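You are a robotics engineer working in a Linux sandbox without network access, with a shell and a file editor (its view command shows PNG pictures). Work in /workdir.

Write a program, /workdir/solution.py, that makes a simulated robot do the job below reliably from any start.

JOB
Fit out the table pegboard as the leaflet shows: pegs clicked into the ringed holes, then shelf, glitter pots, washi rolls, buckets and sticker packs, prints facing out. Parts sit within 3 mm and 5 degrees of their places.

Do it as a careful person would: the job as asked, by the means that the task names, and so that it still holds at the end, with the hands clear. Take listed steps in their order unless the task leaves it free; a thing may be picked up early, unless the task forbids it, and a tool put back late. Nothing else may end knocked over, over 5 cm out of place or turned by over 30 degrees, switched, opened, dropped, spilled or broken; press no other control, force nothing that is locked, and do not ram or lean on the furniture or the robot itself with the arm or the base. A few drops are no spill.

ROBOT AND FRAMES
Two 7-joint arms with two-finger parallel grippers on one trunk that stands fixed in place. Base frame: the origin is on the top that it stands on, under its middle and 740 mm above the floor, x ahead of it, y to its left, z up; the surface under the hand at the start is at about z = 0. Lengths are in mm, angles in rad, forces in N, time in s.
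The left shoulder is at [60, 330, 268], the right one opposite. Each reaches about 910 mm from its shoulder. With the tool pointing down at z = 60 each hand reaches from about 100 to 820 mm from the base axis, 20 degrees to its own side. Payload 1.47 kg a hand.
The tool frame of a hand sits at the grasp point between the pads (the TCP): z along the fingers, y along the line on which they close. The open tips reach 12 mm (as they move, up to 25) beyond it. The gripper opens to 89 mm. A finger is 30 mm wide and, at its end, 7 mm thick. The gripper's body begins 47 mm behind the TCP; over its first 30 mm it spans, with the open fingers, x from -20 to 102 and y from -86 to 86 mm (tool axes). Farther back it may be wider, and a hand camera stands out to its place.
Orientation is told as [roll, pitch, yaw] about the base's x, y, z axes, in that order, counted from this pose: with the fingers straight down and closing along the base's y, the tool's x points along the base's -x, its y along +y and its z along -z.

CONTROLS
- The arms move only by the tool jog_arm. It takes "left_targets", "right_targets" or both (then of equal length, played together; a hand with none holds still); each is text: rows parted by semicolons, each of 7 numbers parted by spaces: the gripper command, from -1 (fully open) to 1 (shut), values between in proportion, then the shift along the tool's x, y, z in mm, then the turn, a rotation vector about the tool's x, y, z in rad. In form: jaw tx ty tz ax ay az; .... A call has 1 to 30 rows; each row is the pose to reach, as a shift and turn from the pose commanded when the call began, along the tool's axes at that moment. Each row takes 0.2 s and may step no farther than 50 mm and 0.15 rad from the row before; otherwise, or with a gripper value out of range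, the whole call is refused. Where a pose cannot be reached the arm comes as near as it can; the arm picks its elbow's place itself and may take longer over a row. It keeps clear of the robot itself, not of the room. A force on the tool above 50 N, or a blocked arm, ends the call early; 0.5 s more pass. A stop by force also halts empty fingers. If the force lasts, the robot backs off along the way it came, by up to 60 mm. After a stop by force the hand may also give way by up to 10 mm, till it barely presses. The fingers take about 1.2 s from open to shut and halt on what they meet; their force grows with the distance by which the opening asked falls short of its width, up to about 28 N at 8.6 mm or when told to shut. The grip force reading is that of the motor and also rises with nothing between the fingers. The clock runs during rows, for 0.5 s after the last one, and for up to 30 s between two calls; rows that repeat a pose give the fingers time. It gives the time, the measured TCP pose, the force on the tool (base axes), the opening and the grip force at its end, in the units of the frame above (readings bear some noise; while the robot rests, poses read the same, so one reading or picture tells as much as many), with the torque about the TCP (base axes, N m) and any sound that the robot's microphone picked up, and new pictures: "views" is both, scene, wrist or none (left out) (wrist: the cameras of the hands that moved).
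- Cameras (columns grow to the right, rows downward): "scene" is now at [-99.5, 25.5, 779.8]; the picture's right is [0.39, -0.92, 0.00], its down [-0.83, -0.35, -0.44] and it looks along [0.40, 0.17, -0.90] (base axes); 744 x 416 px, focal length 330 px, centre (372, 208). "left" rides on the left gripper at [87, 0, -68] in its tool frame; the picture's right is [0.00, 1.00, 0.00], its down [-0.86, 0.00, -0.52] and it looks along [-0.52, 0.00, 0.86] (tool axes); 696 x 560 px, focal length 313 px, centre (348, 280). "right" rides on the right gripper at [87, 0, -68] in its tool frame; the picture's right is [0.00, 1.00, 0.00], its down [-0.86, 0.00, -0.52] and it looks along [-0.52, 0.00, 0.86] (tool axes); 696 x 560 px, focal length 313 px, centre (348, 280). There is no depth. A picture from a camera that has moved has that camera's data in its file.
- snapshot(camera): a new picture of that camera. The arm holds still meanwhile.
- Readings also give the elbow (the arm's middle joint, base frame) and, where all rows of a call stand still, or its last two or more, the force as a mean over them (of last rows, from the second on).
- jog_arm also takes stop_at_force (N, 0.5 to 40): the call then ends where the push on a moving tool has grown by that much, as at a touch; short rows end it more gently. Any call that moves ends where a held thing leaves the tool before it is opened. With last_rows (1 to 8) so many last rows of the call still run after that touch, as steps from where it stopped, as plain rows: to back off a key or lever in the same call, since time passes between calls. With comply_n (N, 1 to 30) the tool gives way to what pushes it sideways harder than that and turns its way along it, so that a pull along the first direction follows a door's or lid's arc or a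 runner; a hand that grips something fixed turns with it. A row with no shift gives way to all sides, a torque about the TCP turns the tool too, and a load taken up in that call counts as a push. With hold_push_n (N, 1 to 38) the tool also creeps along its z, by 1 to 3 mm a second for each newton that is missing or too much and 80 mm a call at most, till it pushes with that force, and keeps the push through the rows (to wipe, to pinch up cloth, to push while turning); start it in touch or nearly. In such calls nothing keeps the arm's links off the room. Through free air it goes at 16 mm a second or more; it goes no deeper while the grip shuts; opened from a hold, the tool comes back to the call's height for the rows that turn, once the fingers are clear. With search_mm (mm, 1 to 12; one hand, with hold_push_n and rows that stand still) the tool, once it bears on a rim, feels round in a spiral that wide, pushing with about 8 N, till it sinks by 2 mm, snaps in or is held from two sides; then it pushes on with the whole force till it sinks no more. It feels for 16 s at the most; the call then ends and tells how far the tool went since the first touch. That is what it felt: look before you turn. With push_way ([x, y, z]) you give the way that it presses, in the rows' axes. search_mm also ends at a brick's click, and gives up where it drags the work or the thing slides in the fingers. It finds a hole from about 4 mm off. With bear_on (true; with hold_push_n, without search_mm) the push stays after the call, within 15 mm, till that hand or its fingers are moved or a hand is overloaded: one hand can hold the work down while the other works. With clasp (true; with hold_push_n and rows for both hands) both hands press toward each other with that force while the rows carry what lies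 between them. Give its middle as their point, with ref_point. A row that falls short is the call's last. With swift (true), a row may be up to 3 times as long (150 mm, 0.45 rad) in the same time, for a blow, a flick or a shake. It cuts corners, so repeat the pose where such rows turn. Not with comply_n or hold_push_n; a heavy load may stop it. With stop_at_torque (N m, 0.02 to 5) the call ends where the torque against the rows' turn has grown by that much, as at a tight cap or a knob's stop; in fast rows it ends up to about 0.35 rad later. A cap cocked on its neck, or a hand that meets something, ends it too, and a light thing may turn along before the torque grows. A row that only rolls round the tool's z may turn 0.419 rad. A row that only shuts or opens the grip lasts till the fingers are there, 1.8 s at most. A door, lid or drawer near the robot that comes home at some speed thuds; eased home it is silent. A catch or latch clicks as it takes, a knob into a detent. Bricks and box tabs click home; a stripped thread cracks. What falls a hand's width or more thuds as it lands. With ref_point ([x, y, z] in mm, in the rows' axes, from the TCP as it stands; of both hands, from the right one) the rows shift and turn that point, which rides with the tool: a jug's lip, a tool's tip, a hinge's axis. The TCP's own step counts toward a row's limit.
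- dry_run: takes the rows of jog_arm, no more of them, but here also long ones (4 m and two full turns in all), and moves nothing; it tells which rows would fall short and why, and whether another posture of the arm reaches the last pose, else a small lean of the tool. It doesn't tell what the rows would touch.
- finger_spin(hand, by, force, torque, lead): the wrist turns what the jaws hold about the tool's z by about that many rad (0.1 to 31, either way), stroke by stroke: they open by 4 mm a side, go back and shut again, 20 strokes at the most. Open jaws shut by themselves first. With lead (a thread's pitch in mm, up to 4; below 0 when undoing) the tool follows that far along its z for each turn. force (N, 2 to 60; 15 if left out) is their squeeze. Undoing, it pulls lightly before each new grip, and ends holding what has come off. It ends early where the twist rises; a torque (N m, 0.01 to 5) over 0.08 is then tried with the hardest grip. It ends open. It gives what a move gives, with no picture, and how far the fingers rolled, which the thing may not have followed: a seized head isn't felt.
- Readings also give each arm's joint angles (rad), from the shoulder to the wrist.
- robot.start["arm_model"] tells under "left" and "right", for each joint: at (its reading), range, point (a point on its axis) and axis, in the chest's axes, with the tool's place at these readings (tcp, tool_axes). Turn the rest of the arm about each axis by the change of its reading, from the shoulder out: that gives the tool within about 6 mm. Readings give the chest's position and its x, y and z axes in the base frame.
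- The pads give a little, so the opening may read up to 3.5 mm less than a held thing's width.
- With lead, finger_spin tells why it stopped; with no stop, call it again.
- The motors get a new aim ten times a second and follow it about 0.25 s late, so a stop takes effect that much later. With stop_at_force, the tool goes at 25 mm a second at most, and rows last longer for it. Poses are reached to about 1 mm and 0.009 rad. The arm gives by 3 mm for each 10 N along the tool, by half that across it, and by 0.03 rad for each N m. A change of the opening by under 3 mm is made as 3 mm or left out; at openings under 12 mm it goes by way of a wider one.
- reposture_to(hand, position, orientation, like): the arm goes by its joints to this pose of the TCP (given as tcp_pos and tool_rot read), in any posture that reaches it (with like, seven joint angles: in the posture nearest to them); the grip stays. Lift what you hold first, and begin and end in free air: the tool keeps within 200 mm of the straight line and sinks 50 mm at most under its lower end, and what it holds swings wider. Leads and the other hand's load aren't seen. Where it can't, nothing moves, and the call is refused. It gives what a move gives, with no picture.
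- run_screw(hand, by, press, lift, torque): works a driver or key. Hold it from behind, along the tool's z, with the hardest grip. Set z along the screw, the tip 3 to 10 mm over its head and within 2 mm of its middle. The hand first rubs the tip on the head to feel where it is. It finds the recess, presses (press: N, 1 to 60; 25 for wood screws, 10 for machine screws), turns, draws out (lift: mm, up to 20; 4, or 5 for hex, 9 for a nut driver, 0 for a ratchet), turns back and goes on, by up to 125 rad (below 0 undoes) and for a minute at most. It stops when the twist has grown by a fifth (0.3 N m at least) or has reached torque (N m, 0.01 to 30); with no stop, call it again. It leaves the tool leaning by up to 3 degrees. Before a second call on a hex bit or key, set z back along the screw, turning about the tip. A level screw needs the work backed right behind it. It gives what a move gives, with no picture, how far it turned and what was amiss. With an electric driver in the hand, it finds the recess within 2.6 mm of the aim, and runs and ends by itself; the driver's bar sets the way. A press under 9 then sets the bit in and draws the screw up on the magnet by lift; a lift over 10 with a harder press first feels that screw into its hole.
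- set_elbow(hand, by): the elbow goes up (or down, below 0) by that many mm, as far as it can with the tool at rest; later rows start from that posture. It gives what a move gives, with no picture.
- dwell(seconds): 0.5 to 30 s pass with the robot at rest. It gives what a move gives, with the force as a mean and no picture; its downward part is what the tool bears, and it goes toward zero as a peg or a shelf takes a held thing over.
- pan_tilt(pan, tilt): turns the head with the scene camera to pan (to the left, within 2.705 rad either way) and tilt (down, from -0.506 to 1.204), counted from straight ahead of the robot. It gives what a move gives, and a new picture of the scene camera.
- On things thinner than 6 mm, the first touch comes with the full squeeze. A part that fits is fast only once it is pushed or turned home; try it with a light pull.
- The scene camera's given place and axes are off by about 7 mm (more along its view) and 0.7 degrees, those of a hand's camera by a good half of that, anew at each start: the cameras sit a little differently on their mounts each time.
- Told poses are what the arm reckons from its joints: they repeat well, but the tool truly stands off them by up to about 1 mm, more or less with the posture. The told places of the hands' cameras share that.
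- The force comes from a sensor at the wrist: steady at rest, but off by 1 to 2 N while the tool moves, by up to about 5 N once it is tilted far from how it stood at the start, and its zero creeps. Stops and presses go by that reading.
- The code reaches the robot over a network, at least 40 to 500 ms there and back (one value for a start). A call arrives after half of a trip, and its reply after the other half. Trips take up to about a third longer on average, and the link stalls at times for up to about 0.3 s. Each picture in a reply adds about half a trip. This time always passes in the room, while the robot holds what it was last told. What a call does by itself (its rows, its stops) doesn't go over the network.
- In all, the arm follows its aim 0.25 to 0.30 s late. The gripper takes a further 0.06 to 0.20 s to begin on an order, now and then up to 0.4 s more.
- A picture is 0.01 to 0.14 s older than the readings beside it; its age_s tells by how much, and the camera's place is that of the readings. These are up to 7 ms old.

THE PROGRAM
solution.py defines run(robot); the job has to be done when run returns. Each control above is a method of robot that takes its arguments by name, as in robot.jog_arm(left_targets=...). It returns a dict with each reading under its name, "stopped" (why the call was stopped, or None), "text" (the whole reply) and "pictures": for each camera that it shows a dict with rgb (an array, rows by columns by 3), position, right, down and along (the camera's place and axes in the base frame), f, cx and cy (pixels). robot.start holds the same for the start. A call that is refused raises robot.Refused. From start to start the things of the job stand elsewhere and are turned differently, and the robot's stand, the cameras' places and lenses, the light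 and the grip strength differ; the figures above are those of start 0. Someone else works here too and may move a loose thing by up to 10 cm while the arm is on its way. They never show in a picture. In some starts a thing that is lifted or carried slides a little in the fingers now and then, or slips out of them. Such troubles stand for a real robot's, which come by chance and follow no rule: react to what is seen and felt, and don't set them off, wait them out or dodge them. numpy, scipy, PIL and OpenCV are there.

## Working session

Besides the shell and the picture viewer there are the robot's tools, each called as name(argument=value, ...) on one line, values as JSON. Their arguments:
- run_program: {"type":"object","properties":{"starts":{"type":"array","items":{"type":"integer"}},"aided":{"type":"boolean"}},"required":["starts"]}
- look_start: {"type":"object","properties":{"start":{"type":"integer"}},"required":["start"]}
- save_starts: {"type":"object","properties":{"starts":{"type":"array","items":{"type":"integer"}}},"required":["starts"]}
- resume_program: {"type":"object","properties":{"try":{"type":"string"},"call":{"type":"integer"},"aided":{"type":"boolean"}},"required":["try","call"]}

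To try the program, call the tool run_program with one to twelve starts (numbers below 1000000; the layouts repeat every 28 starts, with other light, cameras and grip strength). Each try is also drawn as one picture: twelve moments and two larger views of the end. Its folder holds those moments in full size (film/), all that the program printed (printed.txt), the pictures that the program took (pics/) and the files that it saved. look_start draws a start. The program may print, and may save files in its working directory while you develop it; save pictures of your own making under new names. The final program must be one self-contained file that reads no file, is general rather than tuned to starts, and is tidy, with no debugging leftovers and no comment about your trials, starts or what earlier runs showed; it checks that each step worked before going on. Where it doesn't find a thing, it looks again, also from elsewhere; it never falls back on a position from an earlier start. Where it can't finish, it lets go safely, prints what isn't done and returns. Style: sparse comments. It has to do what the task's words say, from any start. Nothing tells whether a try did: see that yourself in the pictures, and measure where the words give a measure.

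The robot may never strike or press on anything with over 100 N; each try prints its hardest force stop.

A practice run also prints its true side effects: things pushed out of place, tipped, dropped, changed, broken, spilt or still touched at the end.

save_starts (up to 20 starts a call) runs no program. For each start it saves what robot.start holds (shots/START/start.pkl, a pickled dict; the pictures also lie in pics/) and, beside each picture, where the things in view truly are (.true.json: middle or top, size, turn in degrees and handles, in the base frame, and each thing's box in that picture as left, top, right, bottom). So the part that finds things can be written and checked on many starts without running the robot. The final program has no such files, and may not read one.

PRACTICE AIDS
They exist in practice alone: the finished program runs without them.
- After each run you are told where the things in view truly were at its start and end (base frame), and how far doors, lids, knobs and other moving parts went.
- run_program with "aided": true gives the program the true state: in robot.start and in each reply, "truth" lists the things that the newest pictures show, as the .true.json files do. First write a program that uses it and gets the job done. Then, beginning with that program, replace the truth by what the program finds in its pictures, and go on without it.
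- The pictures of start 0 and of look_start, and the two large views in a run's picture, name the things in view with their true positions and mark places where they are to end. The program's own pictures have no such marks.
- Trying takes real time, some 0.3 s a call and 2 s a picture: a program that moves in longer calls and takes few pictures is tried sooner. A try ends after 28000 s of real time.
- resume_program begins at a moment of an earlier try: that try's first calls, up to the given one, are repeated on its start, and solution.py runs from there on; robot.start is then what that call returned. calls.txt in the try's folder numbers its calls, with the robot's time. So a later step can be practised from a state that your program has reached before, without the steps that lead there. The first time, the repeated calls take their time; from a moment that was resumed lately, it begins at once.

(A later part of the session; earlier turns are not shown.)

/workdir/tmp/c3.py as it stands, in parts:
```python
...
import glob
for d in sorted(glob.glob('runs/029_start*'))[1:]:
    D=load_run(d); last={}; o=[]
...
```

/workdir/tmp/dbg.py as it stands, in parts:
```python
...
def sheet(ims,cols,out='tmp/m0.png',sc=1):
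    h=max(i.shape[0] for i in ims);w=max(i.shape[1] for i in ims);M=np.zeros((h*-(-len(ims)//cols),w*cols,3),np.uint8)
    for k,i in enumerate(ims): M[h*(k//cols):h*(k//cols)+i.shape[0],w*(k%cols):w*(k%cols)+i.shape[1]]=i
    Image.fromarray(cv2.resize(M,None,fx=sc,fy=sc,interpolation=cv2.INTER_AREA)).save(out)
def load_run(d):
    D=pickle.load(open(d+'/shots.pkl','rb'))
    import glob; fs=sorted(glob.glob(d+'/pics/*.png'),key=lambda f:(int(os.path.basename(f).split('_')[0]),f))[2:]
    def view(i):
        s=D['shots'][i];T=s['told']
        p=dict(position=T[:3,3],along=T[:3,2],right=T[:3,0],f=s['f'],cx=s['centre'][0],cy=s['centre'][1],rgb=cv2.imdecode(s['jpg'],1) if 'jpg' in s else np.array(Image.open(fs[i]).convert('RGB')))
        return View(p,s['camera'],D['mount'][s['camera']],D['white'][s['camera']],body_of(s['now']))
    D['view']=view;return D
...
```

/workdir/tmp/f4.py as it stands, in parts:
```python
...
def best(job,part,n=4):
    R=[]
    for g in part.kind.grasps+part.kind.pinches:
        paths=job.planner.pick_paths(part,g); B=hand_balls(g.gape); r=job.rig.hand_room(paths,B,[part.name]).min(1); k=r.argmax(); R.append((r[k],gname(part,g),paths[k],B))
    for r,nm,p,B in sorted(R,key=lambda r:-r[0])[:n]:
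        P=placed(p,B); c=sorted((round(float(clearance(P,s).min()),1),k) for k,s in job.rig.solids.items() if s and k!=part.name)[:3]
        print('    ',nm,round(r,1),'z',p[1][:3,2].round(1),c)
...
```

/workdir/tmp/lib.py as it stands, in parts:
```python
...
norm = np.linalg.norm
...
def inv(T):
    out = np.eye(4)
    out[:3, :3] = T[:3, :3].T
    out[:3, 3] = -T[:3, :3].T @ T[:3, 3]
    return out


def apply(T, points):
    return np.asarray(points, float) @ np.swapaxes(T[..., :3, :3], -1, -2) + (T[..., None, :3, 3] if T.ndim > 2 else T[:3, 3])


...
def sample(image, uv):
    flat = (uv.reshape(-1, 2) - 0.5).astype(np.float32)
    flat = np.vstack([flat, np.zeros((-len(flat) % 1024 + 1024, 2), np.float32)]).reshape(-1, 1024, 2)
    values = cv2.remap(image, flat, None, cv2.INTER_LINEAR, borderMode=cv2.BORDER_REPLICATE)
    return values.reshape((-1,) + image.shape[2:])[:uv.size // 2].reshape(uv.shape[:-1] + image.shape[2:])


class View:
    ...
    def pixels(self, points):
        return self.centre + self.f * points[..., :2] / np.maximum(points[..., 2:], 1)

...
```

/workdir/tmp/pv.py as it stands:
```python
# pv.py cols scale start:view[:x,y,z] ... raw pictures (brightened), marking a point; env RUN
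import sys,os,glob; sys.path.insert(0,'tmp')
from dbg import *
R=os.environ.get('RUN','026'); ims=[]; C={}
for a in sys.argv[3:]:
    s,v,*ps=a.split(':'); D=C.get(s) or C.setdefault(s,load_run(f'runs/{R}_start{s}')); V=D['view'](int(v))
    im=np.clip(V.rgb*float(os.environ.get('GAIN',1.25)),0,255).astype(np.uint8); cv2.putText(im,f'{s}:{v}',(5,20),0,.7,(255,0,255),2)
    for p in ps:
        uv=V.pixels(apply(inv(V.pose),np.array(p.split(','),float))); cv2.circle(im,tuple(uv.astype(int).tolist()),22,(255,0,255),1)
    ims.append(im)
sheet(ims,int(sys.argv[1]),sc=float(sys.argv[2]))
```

```bash
cd /workdir && cat parts/50_sight.py
```

```text
# ---------------------------------------------------------------- seeing

# hue and its tolerance in degrees, saturation range, brightness range (white is 1)
COLOURS = {
    "white": (0, 360, 0.0, 0.25, 0.5, 9), "dark": (0, 360, 0.0, 1.1, 0.0, 0.5), "yellow": (48, 14, 0.5, 1.1, 0.4, 9),
    "teal": (165, 30, 0.3, 1.1, 0.07, 9), "wood": (32, 8, 0.28, 0.82, 0.16, 9), "core": (0, 360, 0.0, 0.38, 0.4, 9),
    "gold": (37, 11, 0.76, 1.1, 0.14, 9), "pink": (340, 16, 0.3, 1.1, 0.14, 9), "blue": (220, 18, 0.5, 1.1, 0.1, 9),
    "black": (0, 360, 0.0, 1.1, 0.0, 0.22), "red": (3, 13, 0.5, 1.1, 0.09, 9), "vivid": (0, 360, 0.5, 1.1, 0.2, 9),
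}
CELL = 4


def within(value, low, high, soft):
    return np.clip(np.minimum(value - low, high - value) / soft + 1, 0, 1)


def sample(image, uv):
    flat = (uv.reshape(-1, 2) - 0.5).astype(np.float32)
    flat = np.vstack([flat, np.zeros((-len(flat) % 1024 + 1024, 2), np.float32)]).reshape(-1, 1024, 2)
    values = cv2.remap(image, flat, None, cv2.INTER_LINEAR, borderMode=cv2.BORDER_REPLICATE)
    return values.reshape((-1,) + image.shape[2:])[:uv.size // 2].reshape(uv.shape[:-1] + image.shape[2:])


class View:
    """One picture with the pose of its camera, and what of it the robot hides."""

    def __init__(self, picture, camera, mount, white, body):
        self.camera, self.trust = camera, 0.33
        self.told = frame(picture["position"], picture["along"], np.array(picture["right"], float))
        self.pose = self.told @ mount
        self.f, self.centre = picture["f"], np.array([picture["cx"], picture["cy"]], float)
        self.rgb = np.asarray(picture["rgb"])[..., :3]
        self.size = np.array(self.rgb.shape[1::-1])
        smooth = cv2.GaussianBlur(self.rgb.astype(np.float32), (0, 0), 0.7)
        self.slopes = [cv2.Sobel(smooth, cv2.CV_32F, i, 1 - i, ksize=3, scale=0.125) for i in (1, 0)]
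        self.level = cv2.GaussianBlur(smooth.max(2), (0, 0), 2.0) + 30
        self.grain = self.grain_of(0.8, 0.03)
        self.balance(white)
        self.body_depth = self.depth_of(placed(inv(self.pose), body))
        if camera in HANDS:
            self.body_depth[int(0.89 * len(self.body_depth)):] = 0

    def grain_of(self, blur, faint):
        """The direction of the edges, as a doubled angle, times how clear they are."""
        gx, gy = (g / self.level[..., None] for g in self.slopes)
        xx, xy, yy = (cv2.GaussianBlur((a * b).sum(2), (0, 0), blur) for a, b in ((gx, gx), (gx, gy), (gy, gy)))
        return np.dstack([xx - yy, 2 * xy]) / (xx + yy + faint ** 2)[..., None]

    def softened(self):
        view = copy.copy(self)
        view.grain = self.grain_of(2.6, 0.025)
        return view

    def sketch(self):
        """A light copy that serves to match outlines only."""
        view = copy.copy(self)
        del view.rgb, view.slopes, view.level, view.hsv, view.tints
        return view

    def wary(self, colour, solids=()):
        """A copy in which a colour counts for less where the solids show, and for next to nothing where it is out of sight."""
        view, depth = copy.copy(self), cast(self.pose[:3, 3], self.rays(2) @ self.pose[:3, :3].T, solids, 0.5)
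        view.tints = {**self.tints, colour: self.tint(colour) * (1 - 0.5 * cv2.resize(np.float32(depth < 1e3), tuple(self.size)))}
        view.trust = 0.03
        return view

    def rays(self, cell):
        u, v = np.meshgrid(*(np.arange(0, n, cell) + cell / 2 for n in self.size))
        return unit(np.dstack([(u - self.centre[0]) / self.f, (v - self.centre[1]) / self.f, np.ones_like(u)]))

    def balance(self, white=None):
        smooth = cv2.GaussianBlur(self.rgb.astype(np.float32), (0, 0), 0.8)
        if white is None:
            least = smooth.min(2)
            white = np.median(smooth[(least > np.percentile(least, 75)) & (least <= np.percentile(least, 92))], 0)
        self.hsv = cv2.cvtColor(smooth / np.float32(white), cv2.COLOR_RGB2HSV)
        contrast = self.level / cv2.blur(self.level, (41, 41))
        self.tints = {"dim": within(contrast, 0, 0.9, 0.12), "light": within(contrast, 1.05, 9, 0.12)}

    def depth_of(self, balls):
        rays = self.rays(CELL).astype(np.float32)
        balls = balls[(balls[:, 2] > -balls[:, 3] / 2) & (norm(balls[:, :3], axis=1) > balls[:, 3] + 22)].astype(np.float32)
        along = rays @ balls[:, :3].T
        hit = ((balls[:, :3] ** 2).sum(1) - along ** 2 < (balls[:, 3] + 1.5) ** 2) & (along > 0)
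        return np.where(hit, along - 25, 1e4).min(2, initial=1e4)

    def tint(self, name):
        if name not in self.tints:
            hue, spread, pale, deep, dim, bright = COLOURS[name]
            h, s, v = np.moveaxis(self.hsv, 2, 0)
            self.tints[name] = (within(wrap(h - hue, 360), -spread, spread, 8) * within(s, pale, deep, 0.1)
                                * within(np.sqrt(v), np.sqrt(dim), np.sqrt(bright), 0.1)).astype(np.float32)
        return self.tints[name]

    def pixels(self, points):
        return self.centre + self.f * points[..., :2] / np.maximum(points[..., 2:], 1)

    def shows(self, points, uv):
        """Whether points (camera frame) are in the picture and not behind the robot."""
        cell = (np.clip(uv, 0, self.size - 1) / CELL).astype(int)
        inside = (uv > 4).all(-1) & (uv < self.size - 4).all(-1) & (points[..., 2] > 20)
        return inside & (norm(points, axis=-1) < self.body_depth[cell[..., 1], cell[..., 0]])

    def sees(self, points):
        points = apply(inv(self.pose), points)
        return self.shows(points, self.pixels(points))

    def covered(self, points, solids):
        """Whether solids lie between points (base frame) and the camera."""
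        to_eye = self.pose[:3, 3] - points
        return cast(points + 6 * unit(to_eye), unit(to_eye), solids) < norm(to_eye, axis=-1) - 31

    def trace(self, shape, T):
        """The outline of a shape at poses T (camera frame): its points, pixels, normals and what is in sight."""
        local, tangents, facing = shape.outline(-np.einsum("nji,nj->ni", T[:, :3, :3], T[:, :3, 3]))
        points = apply(T, local)
        uv = self.pixels(points)
        way = unit(self.pixels(points + tangents @ np.swapaxes(T[:, :3, :3], 1, 2)) - uv)
        return local, points, uv, way[..., ::-1] * (1, -1), facing & self.shows(points, uv)

    def outline_match(self, shape, poses, solids=()):
        _, points, uv, normal, seen = self.trace(shape, inv(self.pose) @ poses)
        if solids:
            seen &= ~self.covered(apply(self.pose, points), solids)
        grain = sample(self.grain, uv)
        match = grain[..., 0] * (normal[..., 0] ** 2 - normal[..., 1] ** 2) + 2 * grain[..., 1] * normal.prod(-1)
        return np.array([(np.maximum(match, 0) ** 2 * seen).mean(1), seen.mean(1)])

    def colour_match(self, shape, colour, poses, solids=()):
        """For each of the shape's colours, how much of it is right and how much is in sight."""
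        T, sums = inv(self.pose) @ poses, []
        for label, rows in shape.patches.items():
            name, points = label.split()[0], apply(T, rows[:, :3])
            uv = self.pixels(points)
            seen = self.shows(points, uv) & (np.einsum("nij,pj,npi->np", T[:, :3, :3], rows[:, 3:], unit(points), optimize=True) < -0.25)
            if solids:
                seen &= ~self.covered(apply(self.pose, points), solids)
            match = sample(self.tint(colour if name in ("own", "other") else name), uv)
            sums.append([((1 - match if name == "other" else match) * seen).mean(1), seen.mean(1)])
        return np.array(sums)

    def edge_offsets(self, uv, normal, reach):
        """How far along each normal the likeliest edge lies (pixels), and how clear it is."""
        steps = np.linspace(-1, 1, 21)
        way = normal[..., ::-1] * (1, -1)
        at = uv[:, None, None] + (normal * reach[:, None])[:, None, None] * steps[:, None, None] + way[:, None, None] * [[-1.3], [0], [1.3]]
        slope = sum(sample(g, at).mean(2) * normal[:, i, None, None] for i, g in enumerate(self.slopes))
        slope = norm(slope, axis=2)
        strength = slope / sample(self.level, uv)[:, None]
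        strength = strength / (strength + 0.03)
        peaks = (slope[:, 1:-1] >= slope[:, :-2]) & (slope[:, 1:-1] > slope[:, 2:])
        merit = peaks * strength[:, 1:-1] ** 2 * np.exp(-steps[1:-1] ** 2)
        n, k = np.arange(len(uv)), merit.argmax(1) + 1
        before, top, after = slope[n, k - 1], slope[n, k], slope[n, k + 1]
        fraction = np.clip(0.5 * (before - after) / (before - 2 * top + after - 1e-9), -0.5, 0.5)
        return (steps[k] + fraction * 0.1) * reach, strength[n, k] ** 2 * peaks.any(1)


def nudge(x):
    return shift(x[:3]) @ turn(x[3:])


def adjust(sights, sigma, reaches, solids=(), start=0.0):
    """Values x, spread by sigma about zero, that lay outlines on edges. A sight is (view, shape, x -> pose in the camera)."""
    sigma = np.array(sigma, float)
    x, hidden = start / sigma, {}
    for reach in reaches:
        rows = []
        for n, (view, shape, place) in enumerate(sights):
            T = place(x * sigma)
            local, points, uv, normal, seen = (v[0] for v in view.trace(shape, T[None]))
            if n not in hidden:
                hidden[n] = view.covered(apply(view.pose, points), solids)
            local, points, uv, normal = (v[seen & ~hidden[n]] for v in (local, points, uv, normal))
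            if len(uv) < 4:
                continue
            span = np.maximum(reach * view.f / points[:, 2], 2.0)
            offset, clear = view.edge_offsets(uv, normal, span)
            slopes = [((view.pixels(apply(place((x + d) * sigma), local)) - uv) * normal).sum(1) * 100 for d in np.eye(len(x)) / 100]
            rows.append(np.column_stack([offset, clear * min(1, 120 / len(uv)), span, *slopes]))
        if not rows:
            break
        rows = np.vstack(rows)
        offset, clear, span, J = *rows[:, :3].T, rows[:, 3:]
        step = 0 * x
        for scale in (0.6, 0.4, 0.3, 0.25):
            weight = clear / (1 + ((offset - J @ step) / (scale * span)) ** 2) ** 2
            step = np.linalg.solve(J.T * weight @ J + np.eye(len(x)), J.T * weight @ offset - x)
        x = x + step
    return x * sigma


def fit(shape, pose, views, sigma, axes=np.eye(4), reaches=(5, 3, 1.5, 0.8, 0.8), solids=(), start=None):
    """The pose near the given one that suits the views best; sigma is its spread along and about the given axes."""
    pivot = shift(pose[:3, 3] - axes[:3, 3]) @ axes

    def changed(x):
        return pivot @ nudge(x) @ inv(pivot) @ pose

    sights = [(view, shape, lambda x, view=view: inv(view.pose) @ changed(x)) for view in views]
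    first = np.eye(4) if start is None else inv(pivot) @ start @ inv(pose) @ pivot
    return changed(adjust(sights, sigma, reaches, solids, np.r_[first[:3, 3], rotvec_of(first)]))


def colour_scores(shape, colour, poses, views, solids=()):
    right, seen = np.swapaxes(sum(view.colour_match(shape, colour, poses, solids) for view in views), 0, 1)
    unseen = np.array([[0.7 if isinstance(shape, Kind) and label != "own" else views[0].trust] for label in shape.patches])
    return (right + 0.03 * unseen) / (seen + 0.03)


def outline_score(shape, poses, views, solids=()):
    right, seen = sum(view.outline_match(shape, poses, solids) for view in views)
    return right / (seen + 0.04)


def likeness(shape, colour, poses, views, outline=True, solids=()):
    """How well a thing at each pose explains the views, by its colours and its outline: 0 to 1."""
    scores = []
    for some in np.array_split(poses, len(poses) // 4000 + 1):
        score = colour_scores(shape, colour, some, views, solids).prod(0) ** (1 / len(shape.patches))
        scores.append(np.sqrt(score * outline_score(shape, some, views, solids)) if outline else score)
    return np.concatenate(scores)


def swivelled(shape, pose, views, solids, span=30):
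    """The pose, for a bucket with its turn read from the handle."""
    if shape is not BUCKET:
        return pose
    poses = pose @ np.array([turn(Z * a * DEG) for a in range(-span, span + 1)])
    pose = poses[outline_score(HANDLE, poses, views, solids).argmax()]
    return fit(BUCKET, pose, views, (1, 1, 1, 0.01, 0.01, 0.04), pose, (1.2, 0.8, 0.8), solids)


def jitter(poses, sigma, copies, random, axes=np.eye(4)):
    poses = np.repeat(poses, copies, 0)
    noise = random.normal(0, 1, (len(poses), 6)) * sigma
    noise[::copies] = 0
    poses[:, :3, 3] += noise[:, :3] @ axes[:3, :3].T
    poses[:, :3, :3] = Rotation.from_rotvec(noise[:, 3:] @ axes[:3, :3].T).as_matrix() @ poses[:, :3, :3]
    return poses


def locate(shape, colour, seeds, views, sigma, solids=(), count=1):
    """The likeliest poses near any of the seeds, as (likeness, pose), best first."""
    random, sigma = np.random.default_rng(0), np.array(sigma, float)
    poses = seeds[np.argsort(-likeness(shape, colour, seeds, views, False))[:900]]
    for keep, scale in ((150, 0.6), (60, 0.3), (200, 0)):
        poses = poses[np.argsort(-likeness(shape, colour, poses, views))[:keep]]
        if scale:
            poses = jitter(poses, sigma * scale, 6, random)
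    found = []
    while len(poses) and len(found) < count:
        pose = fit(shape, poses[0], views, sigma, reaches=(3, 2, 1.2, 0.8, 0.8), solids=solids)
        found.append((likeness(shape, colour, pose[None], views, True, solids)[0], pose))
        apart = norm(apply(poses, shape.edges[::7, :3]).mean(1) - apply(poses[0], shape.edges[::7, :3]).mean(0), axis=1)
        poses = poses[apart > 8]
    return sorted(found, key=lambda f: -f[0])


def relocate(shape, colour, pose, views, sigma, axes=np.eye(4), solids=(), count=900):
    """(likeness, pose) of a thing that is thought to be at pose, give or take sigma."""
    seeds = jitter(pose[None], np.array(sigma), count, np.random.default_rng(0), axes)
    starts = seeds[np.argsort(-likeness(shape, colour, seeds, views))[:4]]
    poses = np.array([fit(shape, pose, views, sigma, axes, reaches, solids, start)
                      for start, reaches in [(pose, (4, 2.5, 1.5, 0.8, 0.8))] + [(T, (2, 1.2, 0.8, 0.8)) for T in starts]])
    scores = [likeness(shape, colour, T[None], views, True, solids)[0] for T in poses]
    return max(scores), swivelled(shape, poses[np.argmax(scores)], views, solids)


def retrace(kind, colour, pose, views, spreads, axes, solids):
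    """The pose of a thing that may have moved by any of the spreads; the farther, the better the views must bear it out."""
    random, poses = np.random.default_rng(0), []
    for sigma in spreads:
        seeds = jitter(pose[None], sigma, 1200, random, axes)
        for start in (pose, *seeds[np.argsort(-likeness(kind, colour, seeds, views))[:3]]):
            poses.append(kind.aligned(fit(kind, pose, views, sigma, axes, (2, 1.2, 0.8, 0.8), solids, start), pose))

    def merit(T):
        colours = 0.3 + 0.7 * colour_scores(kind, colour, T[None], views, solids).mean()
        distance, angle = gap(T, pose)
        return np.sqrt(colours * outline_score(kind, T[None], views, solids)[0]) - (0.015 if len(views) > 1 else 0.045) * np.log1p((distance ** 2 + (angle / DEG) ** 2) / 2.25)

    best = max(poses, key=merit)
    return swivelled(kind, best, views, solids, 12) if merit(best) > 0.38 else pose


def spread_over(xs, ys, zs, yaws, rest=np.eye(4)):
    grid = np.array(list(itertools.product(xs, ys, zs)), float).reshape(-1, 3)
    poses = np.tile(np.array([turn(Z * yaw) @ rest for yaw in yaws]), (len(grid), 1, 1))
    poses[:, :3, 3] += np.repeat(grid, len(yaws), 0)
    return poses
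```

```bash
cd /workdir && sh(){ grep -E "^#($2) " runs/030_start$1/log.txt | sed "s/the commanded pose[^\"']*//; s/ q\[.*//" | cut -c1-300; }; sh 212 '57[0-9]|58[0-9]|59[0-9]|60[0-9]|610' | grep -v 'dwell\|snapshot'; grep '>>>' runs/030_start212/log.txt | grep -A5 'place t1484'
```

```text
#571 jog_arm {'right_targets': 5, 'stop_at_force': 6.0} t=1505.0 [] r:[502.9, 319.5, 251.8] F[-0.8, 0.6, 0.4] w12.0
#572 jog_arm {'right_targets': 2, 'stop_at_force': 6.0} t=1506.2 [] r:[506.6, 319.9, 251.5] F[-0.7, 0.6, 0.7] w12.0
#573 jog_arm {'right_targets': 3, 'hold_push_n': 18.0, 'search_mm': 4, 'push_way': [-0.9138664843098093, 0.0003611276697890438, 0.40601467760749244]} t=1513.0 ['the right tool went since the first touch: [36.5, -6.3, 2.6]', 'stopped in row 3 (right hand): it sank and bears again, or is held from two
#574 jog_arm {'right_targets': 15, 'hold_push_n': np.float64(18.016919981388966), 'push_way': [-0.9905828507387279, -0.11750573938123912, -0.07027102557012394]} t=1516.8 [] r:[552.0, 315.8, 256.4] F[-14.2, 4.4, 1.6] w0.0
#575 jog_arm {'right_targets': 6} t=1518.7 [] r:[552.0, 316.1, 257.1] F[-11.7, -1.8, 2.1] w0.0
#578 jog_arm {'left_targets': 19} t=1525.1 [] l:[484.6, 421.9, 330.9] F[-0.9, -0.6, -0.8] w88.7
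#582 jog_arm {'right_targets': 10, 'stop_at_force': 10.0} t=1531.1 ['stopped in row 2 (right hand): the held thing left the tool; '] r:[551.8, 309.6, 278.6] F[-3.2, 1.9, -0.3] w0.0
#583 jog_arm {'right_targets': 3} t=1532.5 [] r:[551.8, 316.6, 257.4] F[-2.8, -1.6, 0.5] w0.0
#584 jog_arm {'left_targets': 19} t=1537.2 [] l:[171.3, 733.4, 456.3] F[-0.5, -0.7, -0.4] w88.7
#585 jog_arm {'right_targets': 6, 'stop_at_force': 10.0} t=1541.7 [] r:[526.8, 256.7, 294.6] F[-1.2, 0.6, 0.5] w0.0
#586 jog_arm {'right_targets': 30} t=1548.4 [] r:[634.3, -260.9, 417.6] F[-0.4, 0.5, 0.7] w0.0
#587 jog_arm {'right_targets': 26} t=1554.4 [] r:[171.3, -733.2, 458.3] F[-0.3, 0.3, 1.3] w0.0
#588 jog_arm {'left_targets': 1} t=1556.5 [] l:[171.3, 733.3, 456.1] F[-0.5, -0.6, -0.4] w0.0
#589 jog_arm {'left_targets': 24} t=1562.1 [] l:[527.5, 444.7, 448.2] F[-0.6, -0.8, -0.9] w0.0
#590 reposture_to {'hand': 'left', 'position': [527.7375750851264, 445.4293471433026, 446.56013744180393], 'orientation': [-0.9166451255323002, 1.2961226574426452, 2.0324248671170104], 'like': [-0.6511415182344855, -0.5878508200717414, 0.19917265598621814, 2.462833830900163, 1.804766988967199, 0.688
#591 jog_arm {'left_targets': 9} t=1566.4 [] l:[472.8, 377.4, 317.6] F[-0.7, -0.9, -0.6] w0.0
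#592 reposture_to {'hand': 'left', 'position': [473.19031563976966, 378.2345950012871, 317.7789322555337], 'orientation': [0.5274325806778841, 1.2974229051745385, -2.6819216154349292], 'like': [-0.18684291588126323, -0.7272771922706078, 0.0663631450249027, 2.779645598169785, 2.395642463390572, 0.336
#593 jog_arm {'left_targets': 3} t=1569.0 [] l:[447.0, 356.3, 272.6] F[-0.7, -0.9, -0.7] w0.0
#594 reposture_to {'hand': 'left', 'position': [447.6333197044373, 355.4436853688078, 272.4973076395987], 'orientation': [0.6102137654145223, 1.1767236504187575, -2.5851331634889845], 'like': [-0.07076826529295754, -0.7621337853203245, 0.033160767284573955, 2.85884853998719, 2.5433613319964157, 0.24
#595 reposture_to {'hand': 'left', 'position': [432.44520943199336, 342.83250420324157, 249.05974789588274], 'orientation': [0.6201768890056663, 1.1098436618156757, -2.571858226026049], 'like': [-0.01273093999880473, -0.7795620818451829, 0.016559578414409488, 2.898450010895893, 2.6172207662993374, 0
#599 jog_arm {'left_targets': 7, 'stop_at_force': 6.0} t=1577.1 ["stopped in row 7 (left hand): the force on the tool changed by as much as was asked; 's line, as far along as the tool got"] l:[480.7, 342.8, 248.7] F[-2.4, -1.8, 0.3] w0.0
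#600 jog_arm {'left_targets': 15, 'hold_push_n': np.float64(20.850081352068923), 'push_way': [0.861255304359873, 0.27247339809795124, 0.42894935370125037]} t=1580.9 [] l:[535.5, 335.2, 300.7] F[-0.7, -0.9, -0.8] w0.0
#601 jog_arm {'left_targets': 3} t=1582.2 [] l:[535.5, 335.2, 300.7] F[-0.7, -0.9, -0.8] w0.0
#602 jog_arm {'left_targets': 10} t=1584.9 [] l:[432.4, 342.5, 249.0] F[-0.3, -0.9, -0.7] w0.0
#603 jog_arm {'left_targets': 1} t=1586.3 [] l:[432.7, 342.6, 249.1] F[-0.2, -0.9, -0.7] w0.0
#604 jog_arm {'left_targets': 5} t=1588.1 [] l:[432.4, 342.7, 249.1] F[-0.7, -0.9, -0.9] w0.0
#605 reposture_to {'hand': 'left', 'position': [432.51275126599955, 342.8200848858236, 249.09535324933472], 'orientation': [0.6200582813672493, 1.1098501467494053, -2.5719924750795964], 'like': [0.11279512962607147, -0.7750121016153821, -0.16453217191866693, 2.870455992118062, 2.766125259657126, 0.1
#608 jog_arm {'left_targets': 7, 'stop_at_force': 6.0} t=1594.2 ["stopped in row 7 (left hand): the force on the tool changed by as much as was asked; 's line, as far along as the tool got"] l:[479.6, 343.2, 248.4] F[-0.7, -0.7, -0.8] w0.0
#609 jog_arm {'left_targets': 15, 'hold_push_n': np.float64(22.558752302365843), 'push_way': [0.8846020001299703, 0.24456686936710773, 0.3970722198464999]} t=1597.9 [] l:[536.2, 338.2, 305.0] F[-0.6, -0.9, -0.8] w0.0
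#610 jog_arm {'left_targets': 3} t=1599.3 [] l:[536.1, 338.3, 304.9] F[-0.7, -0.9, -0.8] w0.0
>>>  place t1484 #561 cost 1.7
>>>   slid v96r False L0.62 arm [-0.   0.1 -0.6] est-true [-1.   0.2  0.1] yaw 90 tilt 90
>>>   !trouble it slipped out of the fingers assure
>>>   DROP peg 6 #581 at [550. 340. 240.] hung True
>>> press peg 6 t1528 #581 left cost 4.9 ?
>>>   !trouble the right arm met something glide
```

```bash
cd /workdir && sh(){ grep -E "^#($2) " runs/030_start$1/log.txt | sed "s/the commanded pose[^\"']*//; s/ q\[.*//" | cut -c1-300; }; grep '>>>' runs/030_start228/log.txt | grep -B6 -A10 'DROP peg 3.*hung True' | cut -c1-170; n=$(grep -o 'DROP peg 3 #[0-9]* .*hung True' runs/030_start228/log.txt | grep -o '#[0-9]*' | tr -d '#'); sh 228 "$(seq -s'|' $((n-12)) $((n+12)))" | grep -v 'dwell\|snapshot';  sh 215 "$(seq -s'|' 112 131)" | grep -v 'dwell\|snapshot'
```

```text
>>> pick peg 3 t225 #79 left cost 3.6 g5
>>>   confirm v17l,18l True L0.76 moved [-0.4 -0.4 -0. ] est-true [-1.6  0.1 -0. ] yaw 91 tilt 90
>>>  place t251 #93 cost 0.4
>>>   slid v19l True L0.61 arm [ 0.3  0.3 -0. ] est-true [-1.8 -0.4 -0.4] yaw 90 tilt 90
>>>   measure v20l,21r L0.68 slide [-0.5  0.1 -0.  -0.1  2.  -0.2] arm [ 0.2  0.2 -0. ] w 12.0 est-true [-1.3 -0.2 -0.2] yaw 90 tilt 90
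>>>   !trouble it slipped out of the fingers assure
>>>   DROP peg 3 #112 at [ 551. -100.  100.] hung True
>>> press peg 3 t286 #112 left cost 1.6 ?
>>>   !trouble the left arm met something glide
>>>   !trouble the left arm met something fail
>>> press peg 3 t297 #117 left cost 1.7 ?
>>>   feel stopped #123 stopped in row 7 (left hand): the force on the tool changed by as much [-12.1  -1.9  -0.6] [-1.6  0.8  0.8]
>>>   press True True
>>> pick peg 8 t319 #126 left cost 2.5 g0
>>>   confirm v25l True L0.71 moved [-0.1  0.6  0.1] -
>>>  place t342 #136 cost 1.1
>>>   !trouble dev drop _open
#102 jog_arm {'left_targets': 5, 'stop_at_force': 6.0} t=265.1 [] l:[501.6, -94.1, 122.4] F[-0.2, 0.1, -0.1] w12.0
#103 jog_arm {'left_targets': 2, 'stop_at_force': 6.0} t=266.2 [] l:[506.0, -93.9, 122.4] F[-0.2, -0.2, -0.1] w12.0
#104 jog_arm {'left_targets': 3, 'hold_push_n': 18.0, 'search_mm': 4, 'push_way': [-0.8984216000667015, 0.003560284661393054, 0.43911952005374477]} t=272.1 ['the left tool went since the first touch: [33.5, 4.0, 8.2]', 'stopped in row 3 (left hand): the held thing left the tool; '] l:[547.8, -90.5, 
#105 jog_arm {'left_targets': 15, 'hold_push_n': np.float64(18.000261298148896), 'push_way': [-0.9540020985315864, 0.29968704143783886, -0.008226371704066775]} t=275.7 [] l:[549.6, -90.2, 129.1] F[-18.2, -1.8, -1.6] w0.0
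#106 jog_arm {'left_targets': 6} t=277.6 [] l:[549.6, -90.4, 129.1] F[-9.1, 2.7, 2.4] w0.0
#109 jog_arm {'right_targets': 12} t=282.4 [] r:[477.4, -288.2, 203.0] F[0.4, -0.6, -0.2] w88.8
#113 jog_arm {'right_targets': 26} t=291.8 [] r:[169.3, -731.4, 457.4] F[-0.1, 0.2, -0.4] w88.8
#114 jog_arm {'left_targets': 1} t=292.7 [] l:[549.5, -90.6, 129.2] F[-8.9, 2.4, 2.1] w0.0
#115 jog_arm {'left_targets': 9, 'stop_at_force': 10.0} t=294.4 ["stopped in row 2 (left hand): the force on the tool changed by as much as was asked; 's line, as far along as the tool got"] l:[548.1, -88.2, 127.1] F[-1.0, 0.4, 2.2] w0.0
#116 jog_arm {'left_targets': 1} t=295.3 [] l:[549.6, -92.0, 128.1] F[-2.8, 0.0, 0.8] w0.0
#118 jog_arm {'left_targets': 1} t=298.0 [] l:[549.6, -92.0, 128.1] F[-3.1, -0.2, 1.0] w0.0
#119 jog_arm {'left_targets': 10, 'stop_at_force': 10.0} t=302.3 [] l:[504.6, -57.2, 96.8] F[-0.7, -0.2, 0.5] w0.0
#120 jog_arm {'left_targets': 19} t=306.7 [] l:[430.4, -100.4, 99.5] F[-0.1, 0.4, 0.4] w0.0
#123 jog_arm {'left_targets': 7, 'stop_at_force': 6.0} t=311.4 ["stopped in row 7 (left hand): the force on the tool changed by as much as was asked; 's line, as far along as the tool got"] l:[474.7, -101.9, 99.4] F[-1.6, 0.8, 0.8] w0.0
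#124 jog_arm {'left_targets': 15, 'hold_push_n': np.float64(25.390655086368184), 'push_way': [0.48791153008864435, 0.04721632784799955, 0.8716151428187651]} t=315.0 ['heard: snap'] l:[484.8, -96.1, 104.7] F[-24.8, 1.8, 1.9] w0.0
#114 jog_arm {'right_targets': 30} t=302.2 [] r:[571.9, -254.0, 837.6] F[-0.2, -0.1, 0.7] w88.9
#115 jog_arm {'right_targets': 3} t=303.7 [] r:[542.3, -191.6, 856.7] F[0.0, -0.4, 0.7] w88.9
#116 reposture_to {'hand': 'right', 'position': [540.9242389311097, -192.5191483994545, 858.8028407570762], 'orientation': [2.524585331814192, -1.1238289027077157, -2.238863495842926], 'like': [0.06517635236489117, -0.2656715874305434, 0.06316058548095735, 1.6154201549041, -0.59840192101014, -0.1728
#117 jog_arm {'right_targets': 30} t=312.2 [] r:[382.4, 264.6, 208.7] F[0.4, -0.4, 0.5] w88.9
#118 jog_arm {'right_targets': 5} t=314.1 [] r:[391.0, 308.3, 187.7] F[0.2, -0.4, 0.4] w88.9
#121 jog_arm {'left_targets': 5, 'stop_at_force': 6.0} t=318.9 [] l:[454.9, 507.1, 120.8] F[-0.6, 0.1, -0.4] w11.9
#122 jog_arm {'left_targets': 2, 'stop_at_force': 6.0} t=320.1 [] l:[458.3, 506.1, 120.2] F[-0.6, 0.3, -0.6] w11.9
#123 jog_arm {'left_targets': 3, 'hold_push_n': 18.0, 'search_mm': 4, 'push_way': [-0.9190658622701013, -0.004398473418202282, 0.39407942630554177]} t=324.7 ['the left tool went since the first touch: [22.9, -1.8, 5.8]', 'the left forearm leant on something, up to 54 N', 'hardest press of base, trun
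#124 jog_arm {'left_targets': 15, 'hold_push_n': np.float64(18.659274269612105), 'push_way': [-0.997279641871992, -0.025653596788395603, -0.06910288618625922]} t=326.1 ['the left forearm leant on something, up to 54 N', 'hardest press of base, trunk or arm so far: 54 N', 'stops so far: 1', 'stopped 
#125 jog_arm {'left_targets': 3} t=327.6 ['the left forearm leant on something, up to 9 N', 'hardest press of base, trunk or arm so far: 54 N', 'stops so far: 1'] l:[493.0, 504.3, 125.9] F[-0.6, 0.0, -0.1] w0.0
#128 jog_arm {'right_targets': 7} t=332.1 ['the left forearm leant on something, up to 8 N', 'hardest press of base, trunk or arm so far: 54 N', 'stops so far: 1'] r:[408.2, 210.1, 213.6] F[0.3, -0.3, 0.2] w88.9
```

```bash
cd /workdir && grep -c "leant\|rammed\|hardest press" runs/02[6-9]_*/log.txt runs/030*/log.txt | grep -v ':0'; for f in runs/02[89]_*/log.txt runs/030*/log.txt; do grep -H -m2 "leant" $f | sed "s/ q\[.*//; s/, 'push_way.*} t/ t/" | cut -c1-260; done; grep '>>>' runs/030_start217/log.txt | sed 's/>>> //; s/  */ /g; s/\[ /[/g' | grep -A3 '^slide' | grep -v 'search\|SEEK' | cut -c1-170; n=$(grep -m1 -o '>>> slide peg 7 t[0-9]* #[0-9]*' runs/030_start217/log.txt | grep -o '#[0-9]*' | tr -d '#');  grep -E "^#($(seq -s'|' $n $((n+14)))) " runs/030_start217/log.txt | sed "s/the commanded pose[^\"']*//; s/ q\[.*//" | grep 'stop_at\|hold_push' | cut -c1-300
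```

```text
runs/027_start158/log.txt:273
runs/028_start174/log.txt:2
runs/028_start182/log.txt:718
runs/030_start215/log.txt:805
runs/028_start174/log.txt:#490 jog_arm {'right_targets': 9} t=1135.5 ['the right upper arm leant on something, up to 24 N'] r:[215.8, -149.4, 243.7] F[5.3, 17.5, -0.1] w16.0
runs/028_start174/log.txt:#491 jog_arm {'right_targets': 2} t=1136.7 ['the right upper arm leant on something, up to 17 N'] r:[212.7, -143.6, 239.7] F[-0.1, -0.4, 0.2] w15.2
runs/028_start182/log.txt:#726 jog_arm {'left_targets': 30} t=1582.0 ['the left forearm leant on something, up to 19 N'] l:[361.3, 504.1, 314.2] F[0.5, -2.0, -4.0] w69.8
runs/028_start182/log.txt:#727 jog_arm {'left_targets': 30} t=1584.4 ['the left forearm leant on something, up to 54 N', 'hardest press of base, trunk or arm so far: 52 N', 'stops so far: 1', 'stopped in row 9 (left hand): the arm was blocked (forearm on somet
runs/030_start215/log.txt:#123 jog_arm {'left_targets': 3, 'hold_push_n': 18.0, 'search_mm': 4 t=324.7 ['the left tool went since the first touch: [22.9, -1.8, 5.8]', 'the left forearm leant on something, up to 54 N', 'hardest press of base, trunk or arm so fa
runs/030_start215/log.txt:#124 jog_arm {'left_targets': 15, 'hold_push_n': np.float64(18.659274269612105) t=326.1 ['the left forearm leant on something, up to 54 N', 'hardest press of base, trunk or arm so far: 54 N', 'stops so far: 1', 'stopped in row 3 (left
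slide peg 7 t961 #363 right cost 4.6 from [515. -289. 13.] by [-5. 25. 0.] tool z [-0.26 0. -0.97] est-true [2.8 0.8 1. ] yaw -57 tilt 98
--
slide peg 7 t1085 #413 right cost 7.4 from [511. -282. 11.] by [-5. 25. 0.] tool z [-0.26 0. -0.97] est-true [1.6 1.8 -1.2] yaw -46 tilt 99
--
slide peg 7 t1205 #460 right cost 7.5 from [514. -287. 11.] by [-5. 25. 0.] tool z [-0.26 0. -0.97] est-true [1.3 1.8 -1. ] yaw -56 tilt 98
--
slide peg 7 t1316 #504 right cost 3.5 from [512. -281. 13.] by [17. 83. 0.] tool z [0. 0.53 -0.85] est-true [3. 1.3 0.9] yaw -41 tilt 99
#369 jog_arm {'right_targets': 7, 'stop_at_force': 4} t=986.8 [] r:[479.5, -314.8, 55.3] F[1.0, 0.0, -0.7] w0.0
#370 jog_arm {'right_targets': 2, 'stop_at_force': 4} t=987.8 [] r:[479.6, -316.2, 51.1] F[1.3, -0.3, -0.9] w0.0
#371 jog_arm {'right_targets': 12, 'hold_push_n': 4, 'push_way': [-0.25901281639897206, 0.0019317464813567934, 0.9658719528470657]} t=990.9 [] r:[474.2, -290.8, 49.6] F[1.1, 0.1, -0.7] w0.0
#373 jog_arm {'right_targets': 5, 'stop_at_force': 6.0} t=994.2 [] r:[484.3, -290.6, 88.7] F[1.0, 0.3, -0.8] w0.0
#374 jog_arm {'right_targets': 2, 'stop_at_force': 6.0} t=995.3 [] r:[484.0, -291.7, 92.9] F[1.0, 0.1, -0.8] w0.0
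#375 jog_arm {'right_targets': 2, 'stop_at_force': 10.0} t=997.1 [] r:[493.7, -299.0, 115.0] F[0.9, 0.0, -0.8] w0.0
```

```bash
cd /workdir && RUN=030 OMP_NUM_THREADS=1 python tmp/pv.py 3 0.75 217:20:513,-289,12 217:21:513,-289,12 228:43:489,-472,12 219:76 219:77 219:96
```

```text
(no output)
```

View /workdir/tmp/m0.png

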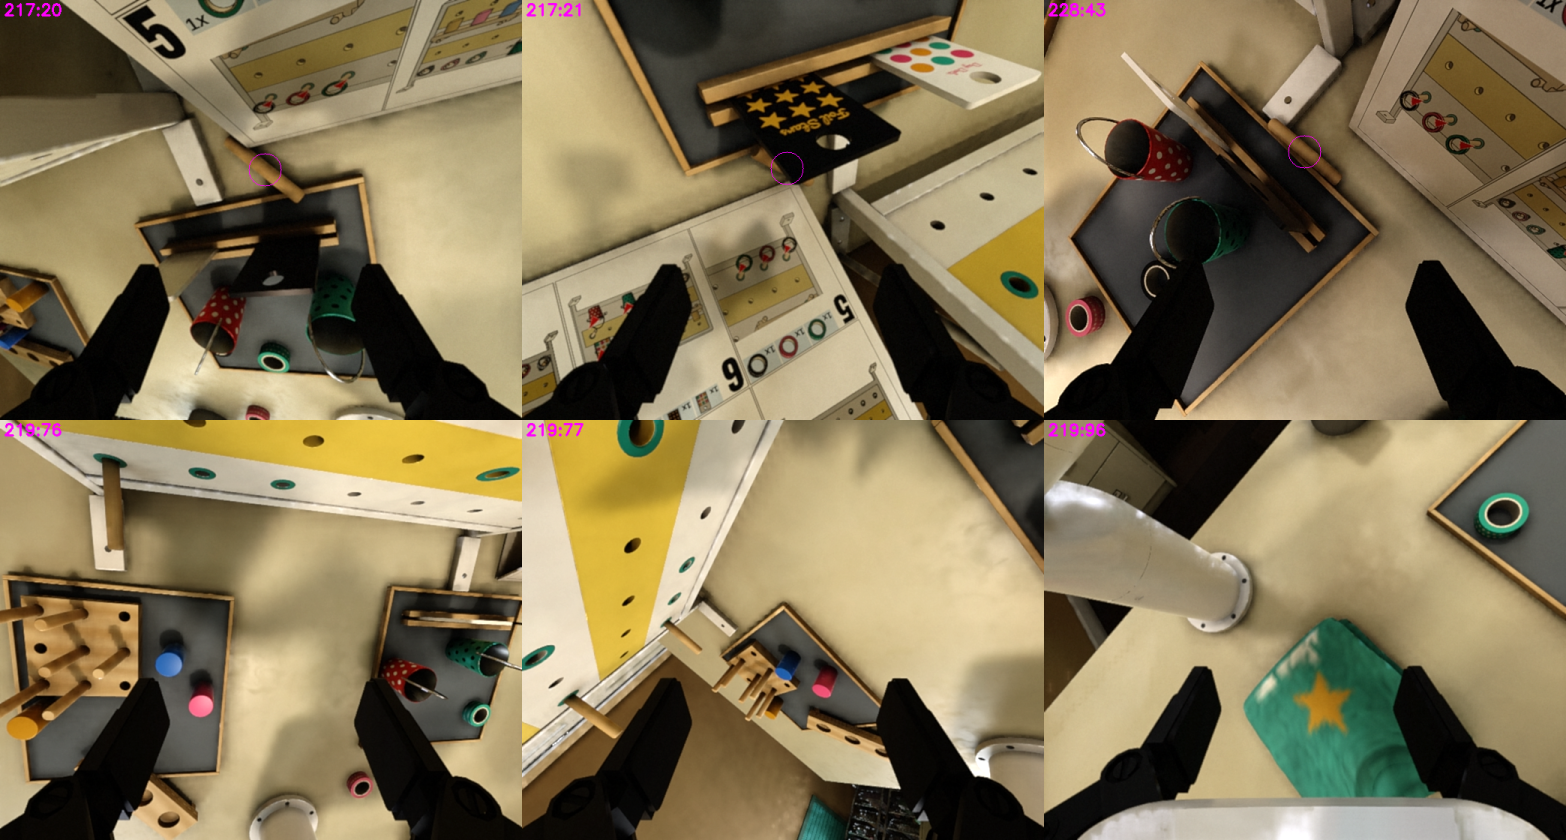

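```bash
cd /workdir && cat > tmp/lf.py <<'EOF'
from dbg import *
import glob
ims=[]
for d in sorted(glob.glob('runs/030_start*'))+sorted(glob.glob('runs/029_start*'))[1:3]:
    D=load_run(d); B=D['board']; c=apply(B,(-50,-330,-100)); best=[]
    for i,s in enumerate(D['shots'][:60]):
        if s['camera']=='scene': continue
        T=s['told']; p=apply(inv(T),c); uv=s['centre']+s['f']*p[:2]/max(p[2],1)
        if p[2]>50 and 120<uv[0]<580 and 60<uv[1]<330 and T[0,3]<c[0]-20: best.append((norm(p),i))
    if not best: continue
    V=D['view'](min(best)[1]); xs=np.arange(60,-160,-.6); ys=np.arange(-200,-480,-.6)
    P=apply(B,np.dstack([*np.meshgrid(xs,ys,indexing='ij'),np.full((len(xs),len(ys)),-100.)]).reshape(-1,3))
    im=sample(V.rgb,V.pixels(apply(inv(V.pose),P))).reshape(len(xs),len(ys),3).copy()
    for x in (-72,-50,-30): im[int((60-x)/.6),::4]=(255,0,255)
    for y in (-290,-310): im[::4,int((-200-y)/.6)]=(255,0,255)
    cv2.putText(im,f"{d[-3:]} x{B[0,3]:.0f} y{B[1,3]:.0f}",(5,20),0,.6,(255,0,255),2); ims.append(im)
sheet(ims,4,sc=.85)
EOF
OMP_NUM_THREADS=1 timeout 300 python tmp/lf.py
```

```text
(no output)
```

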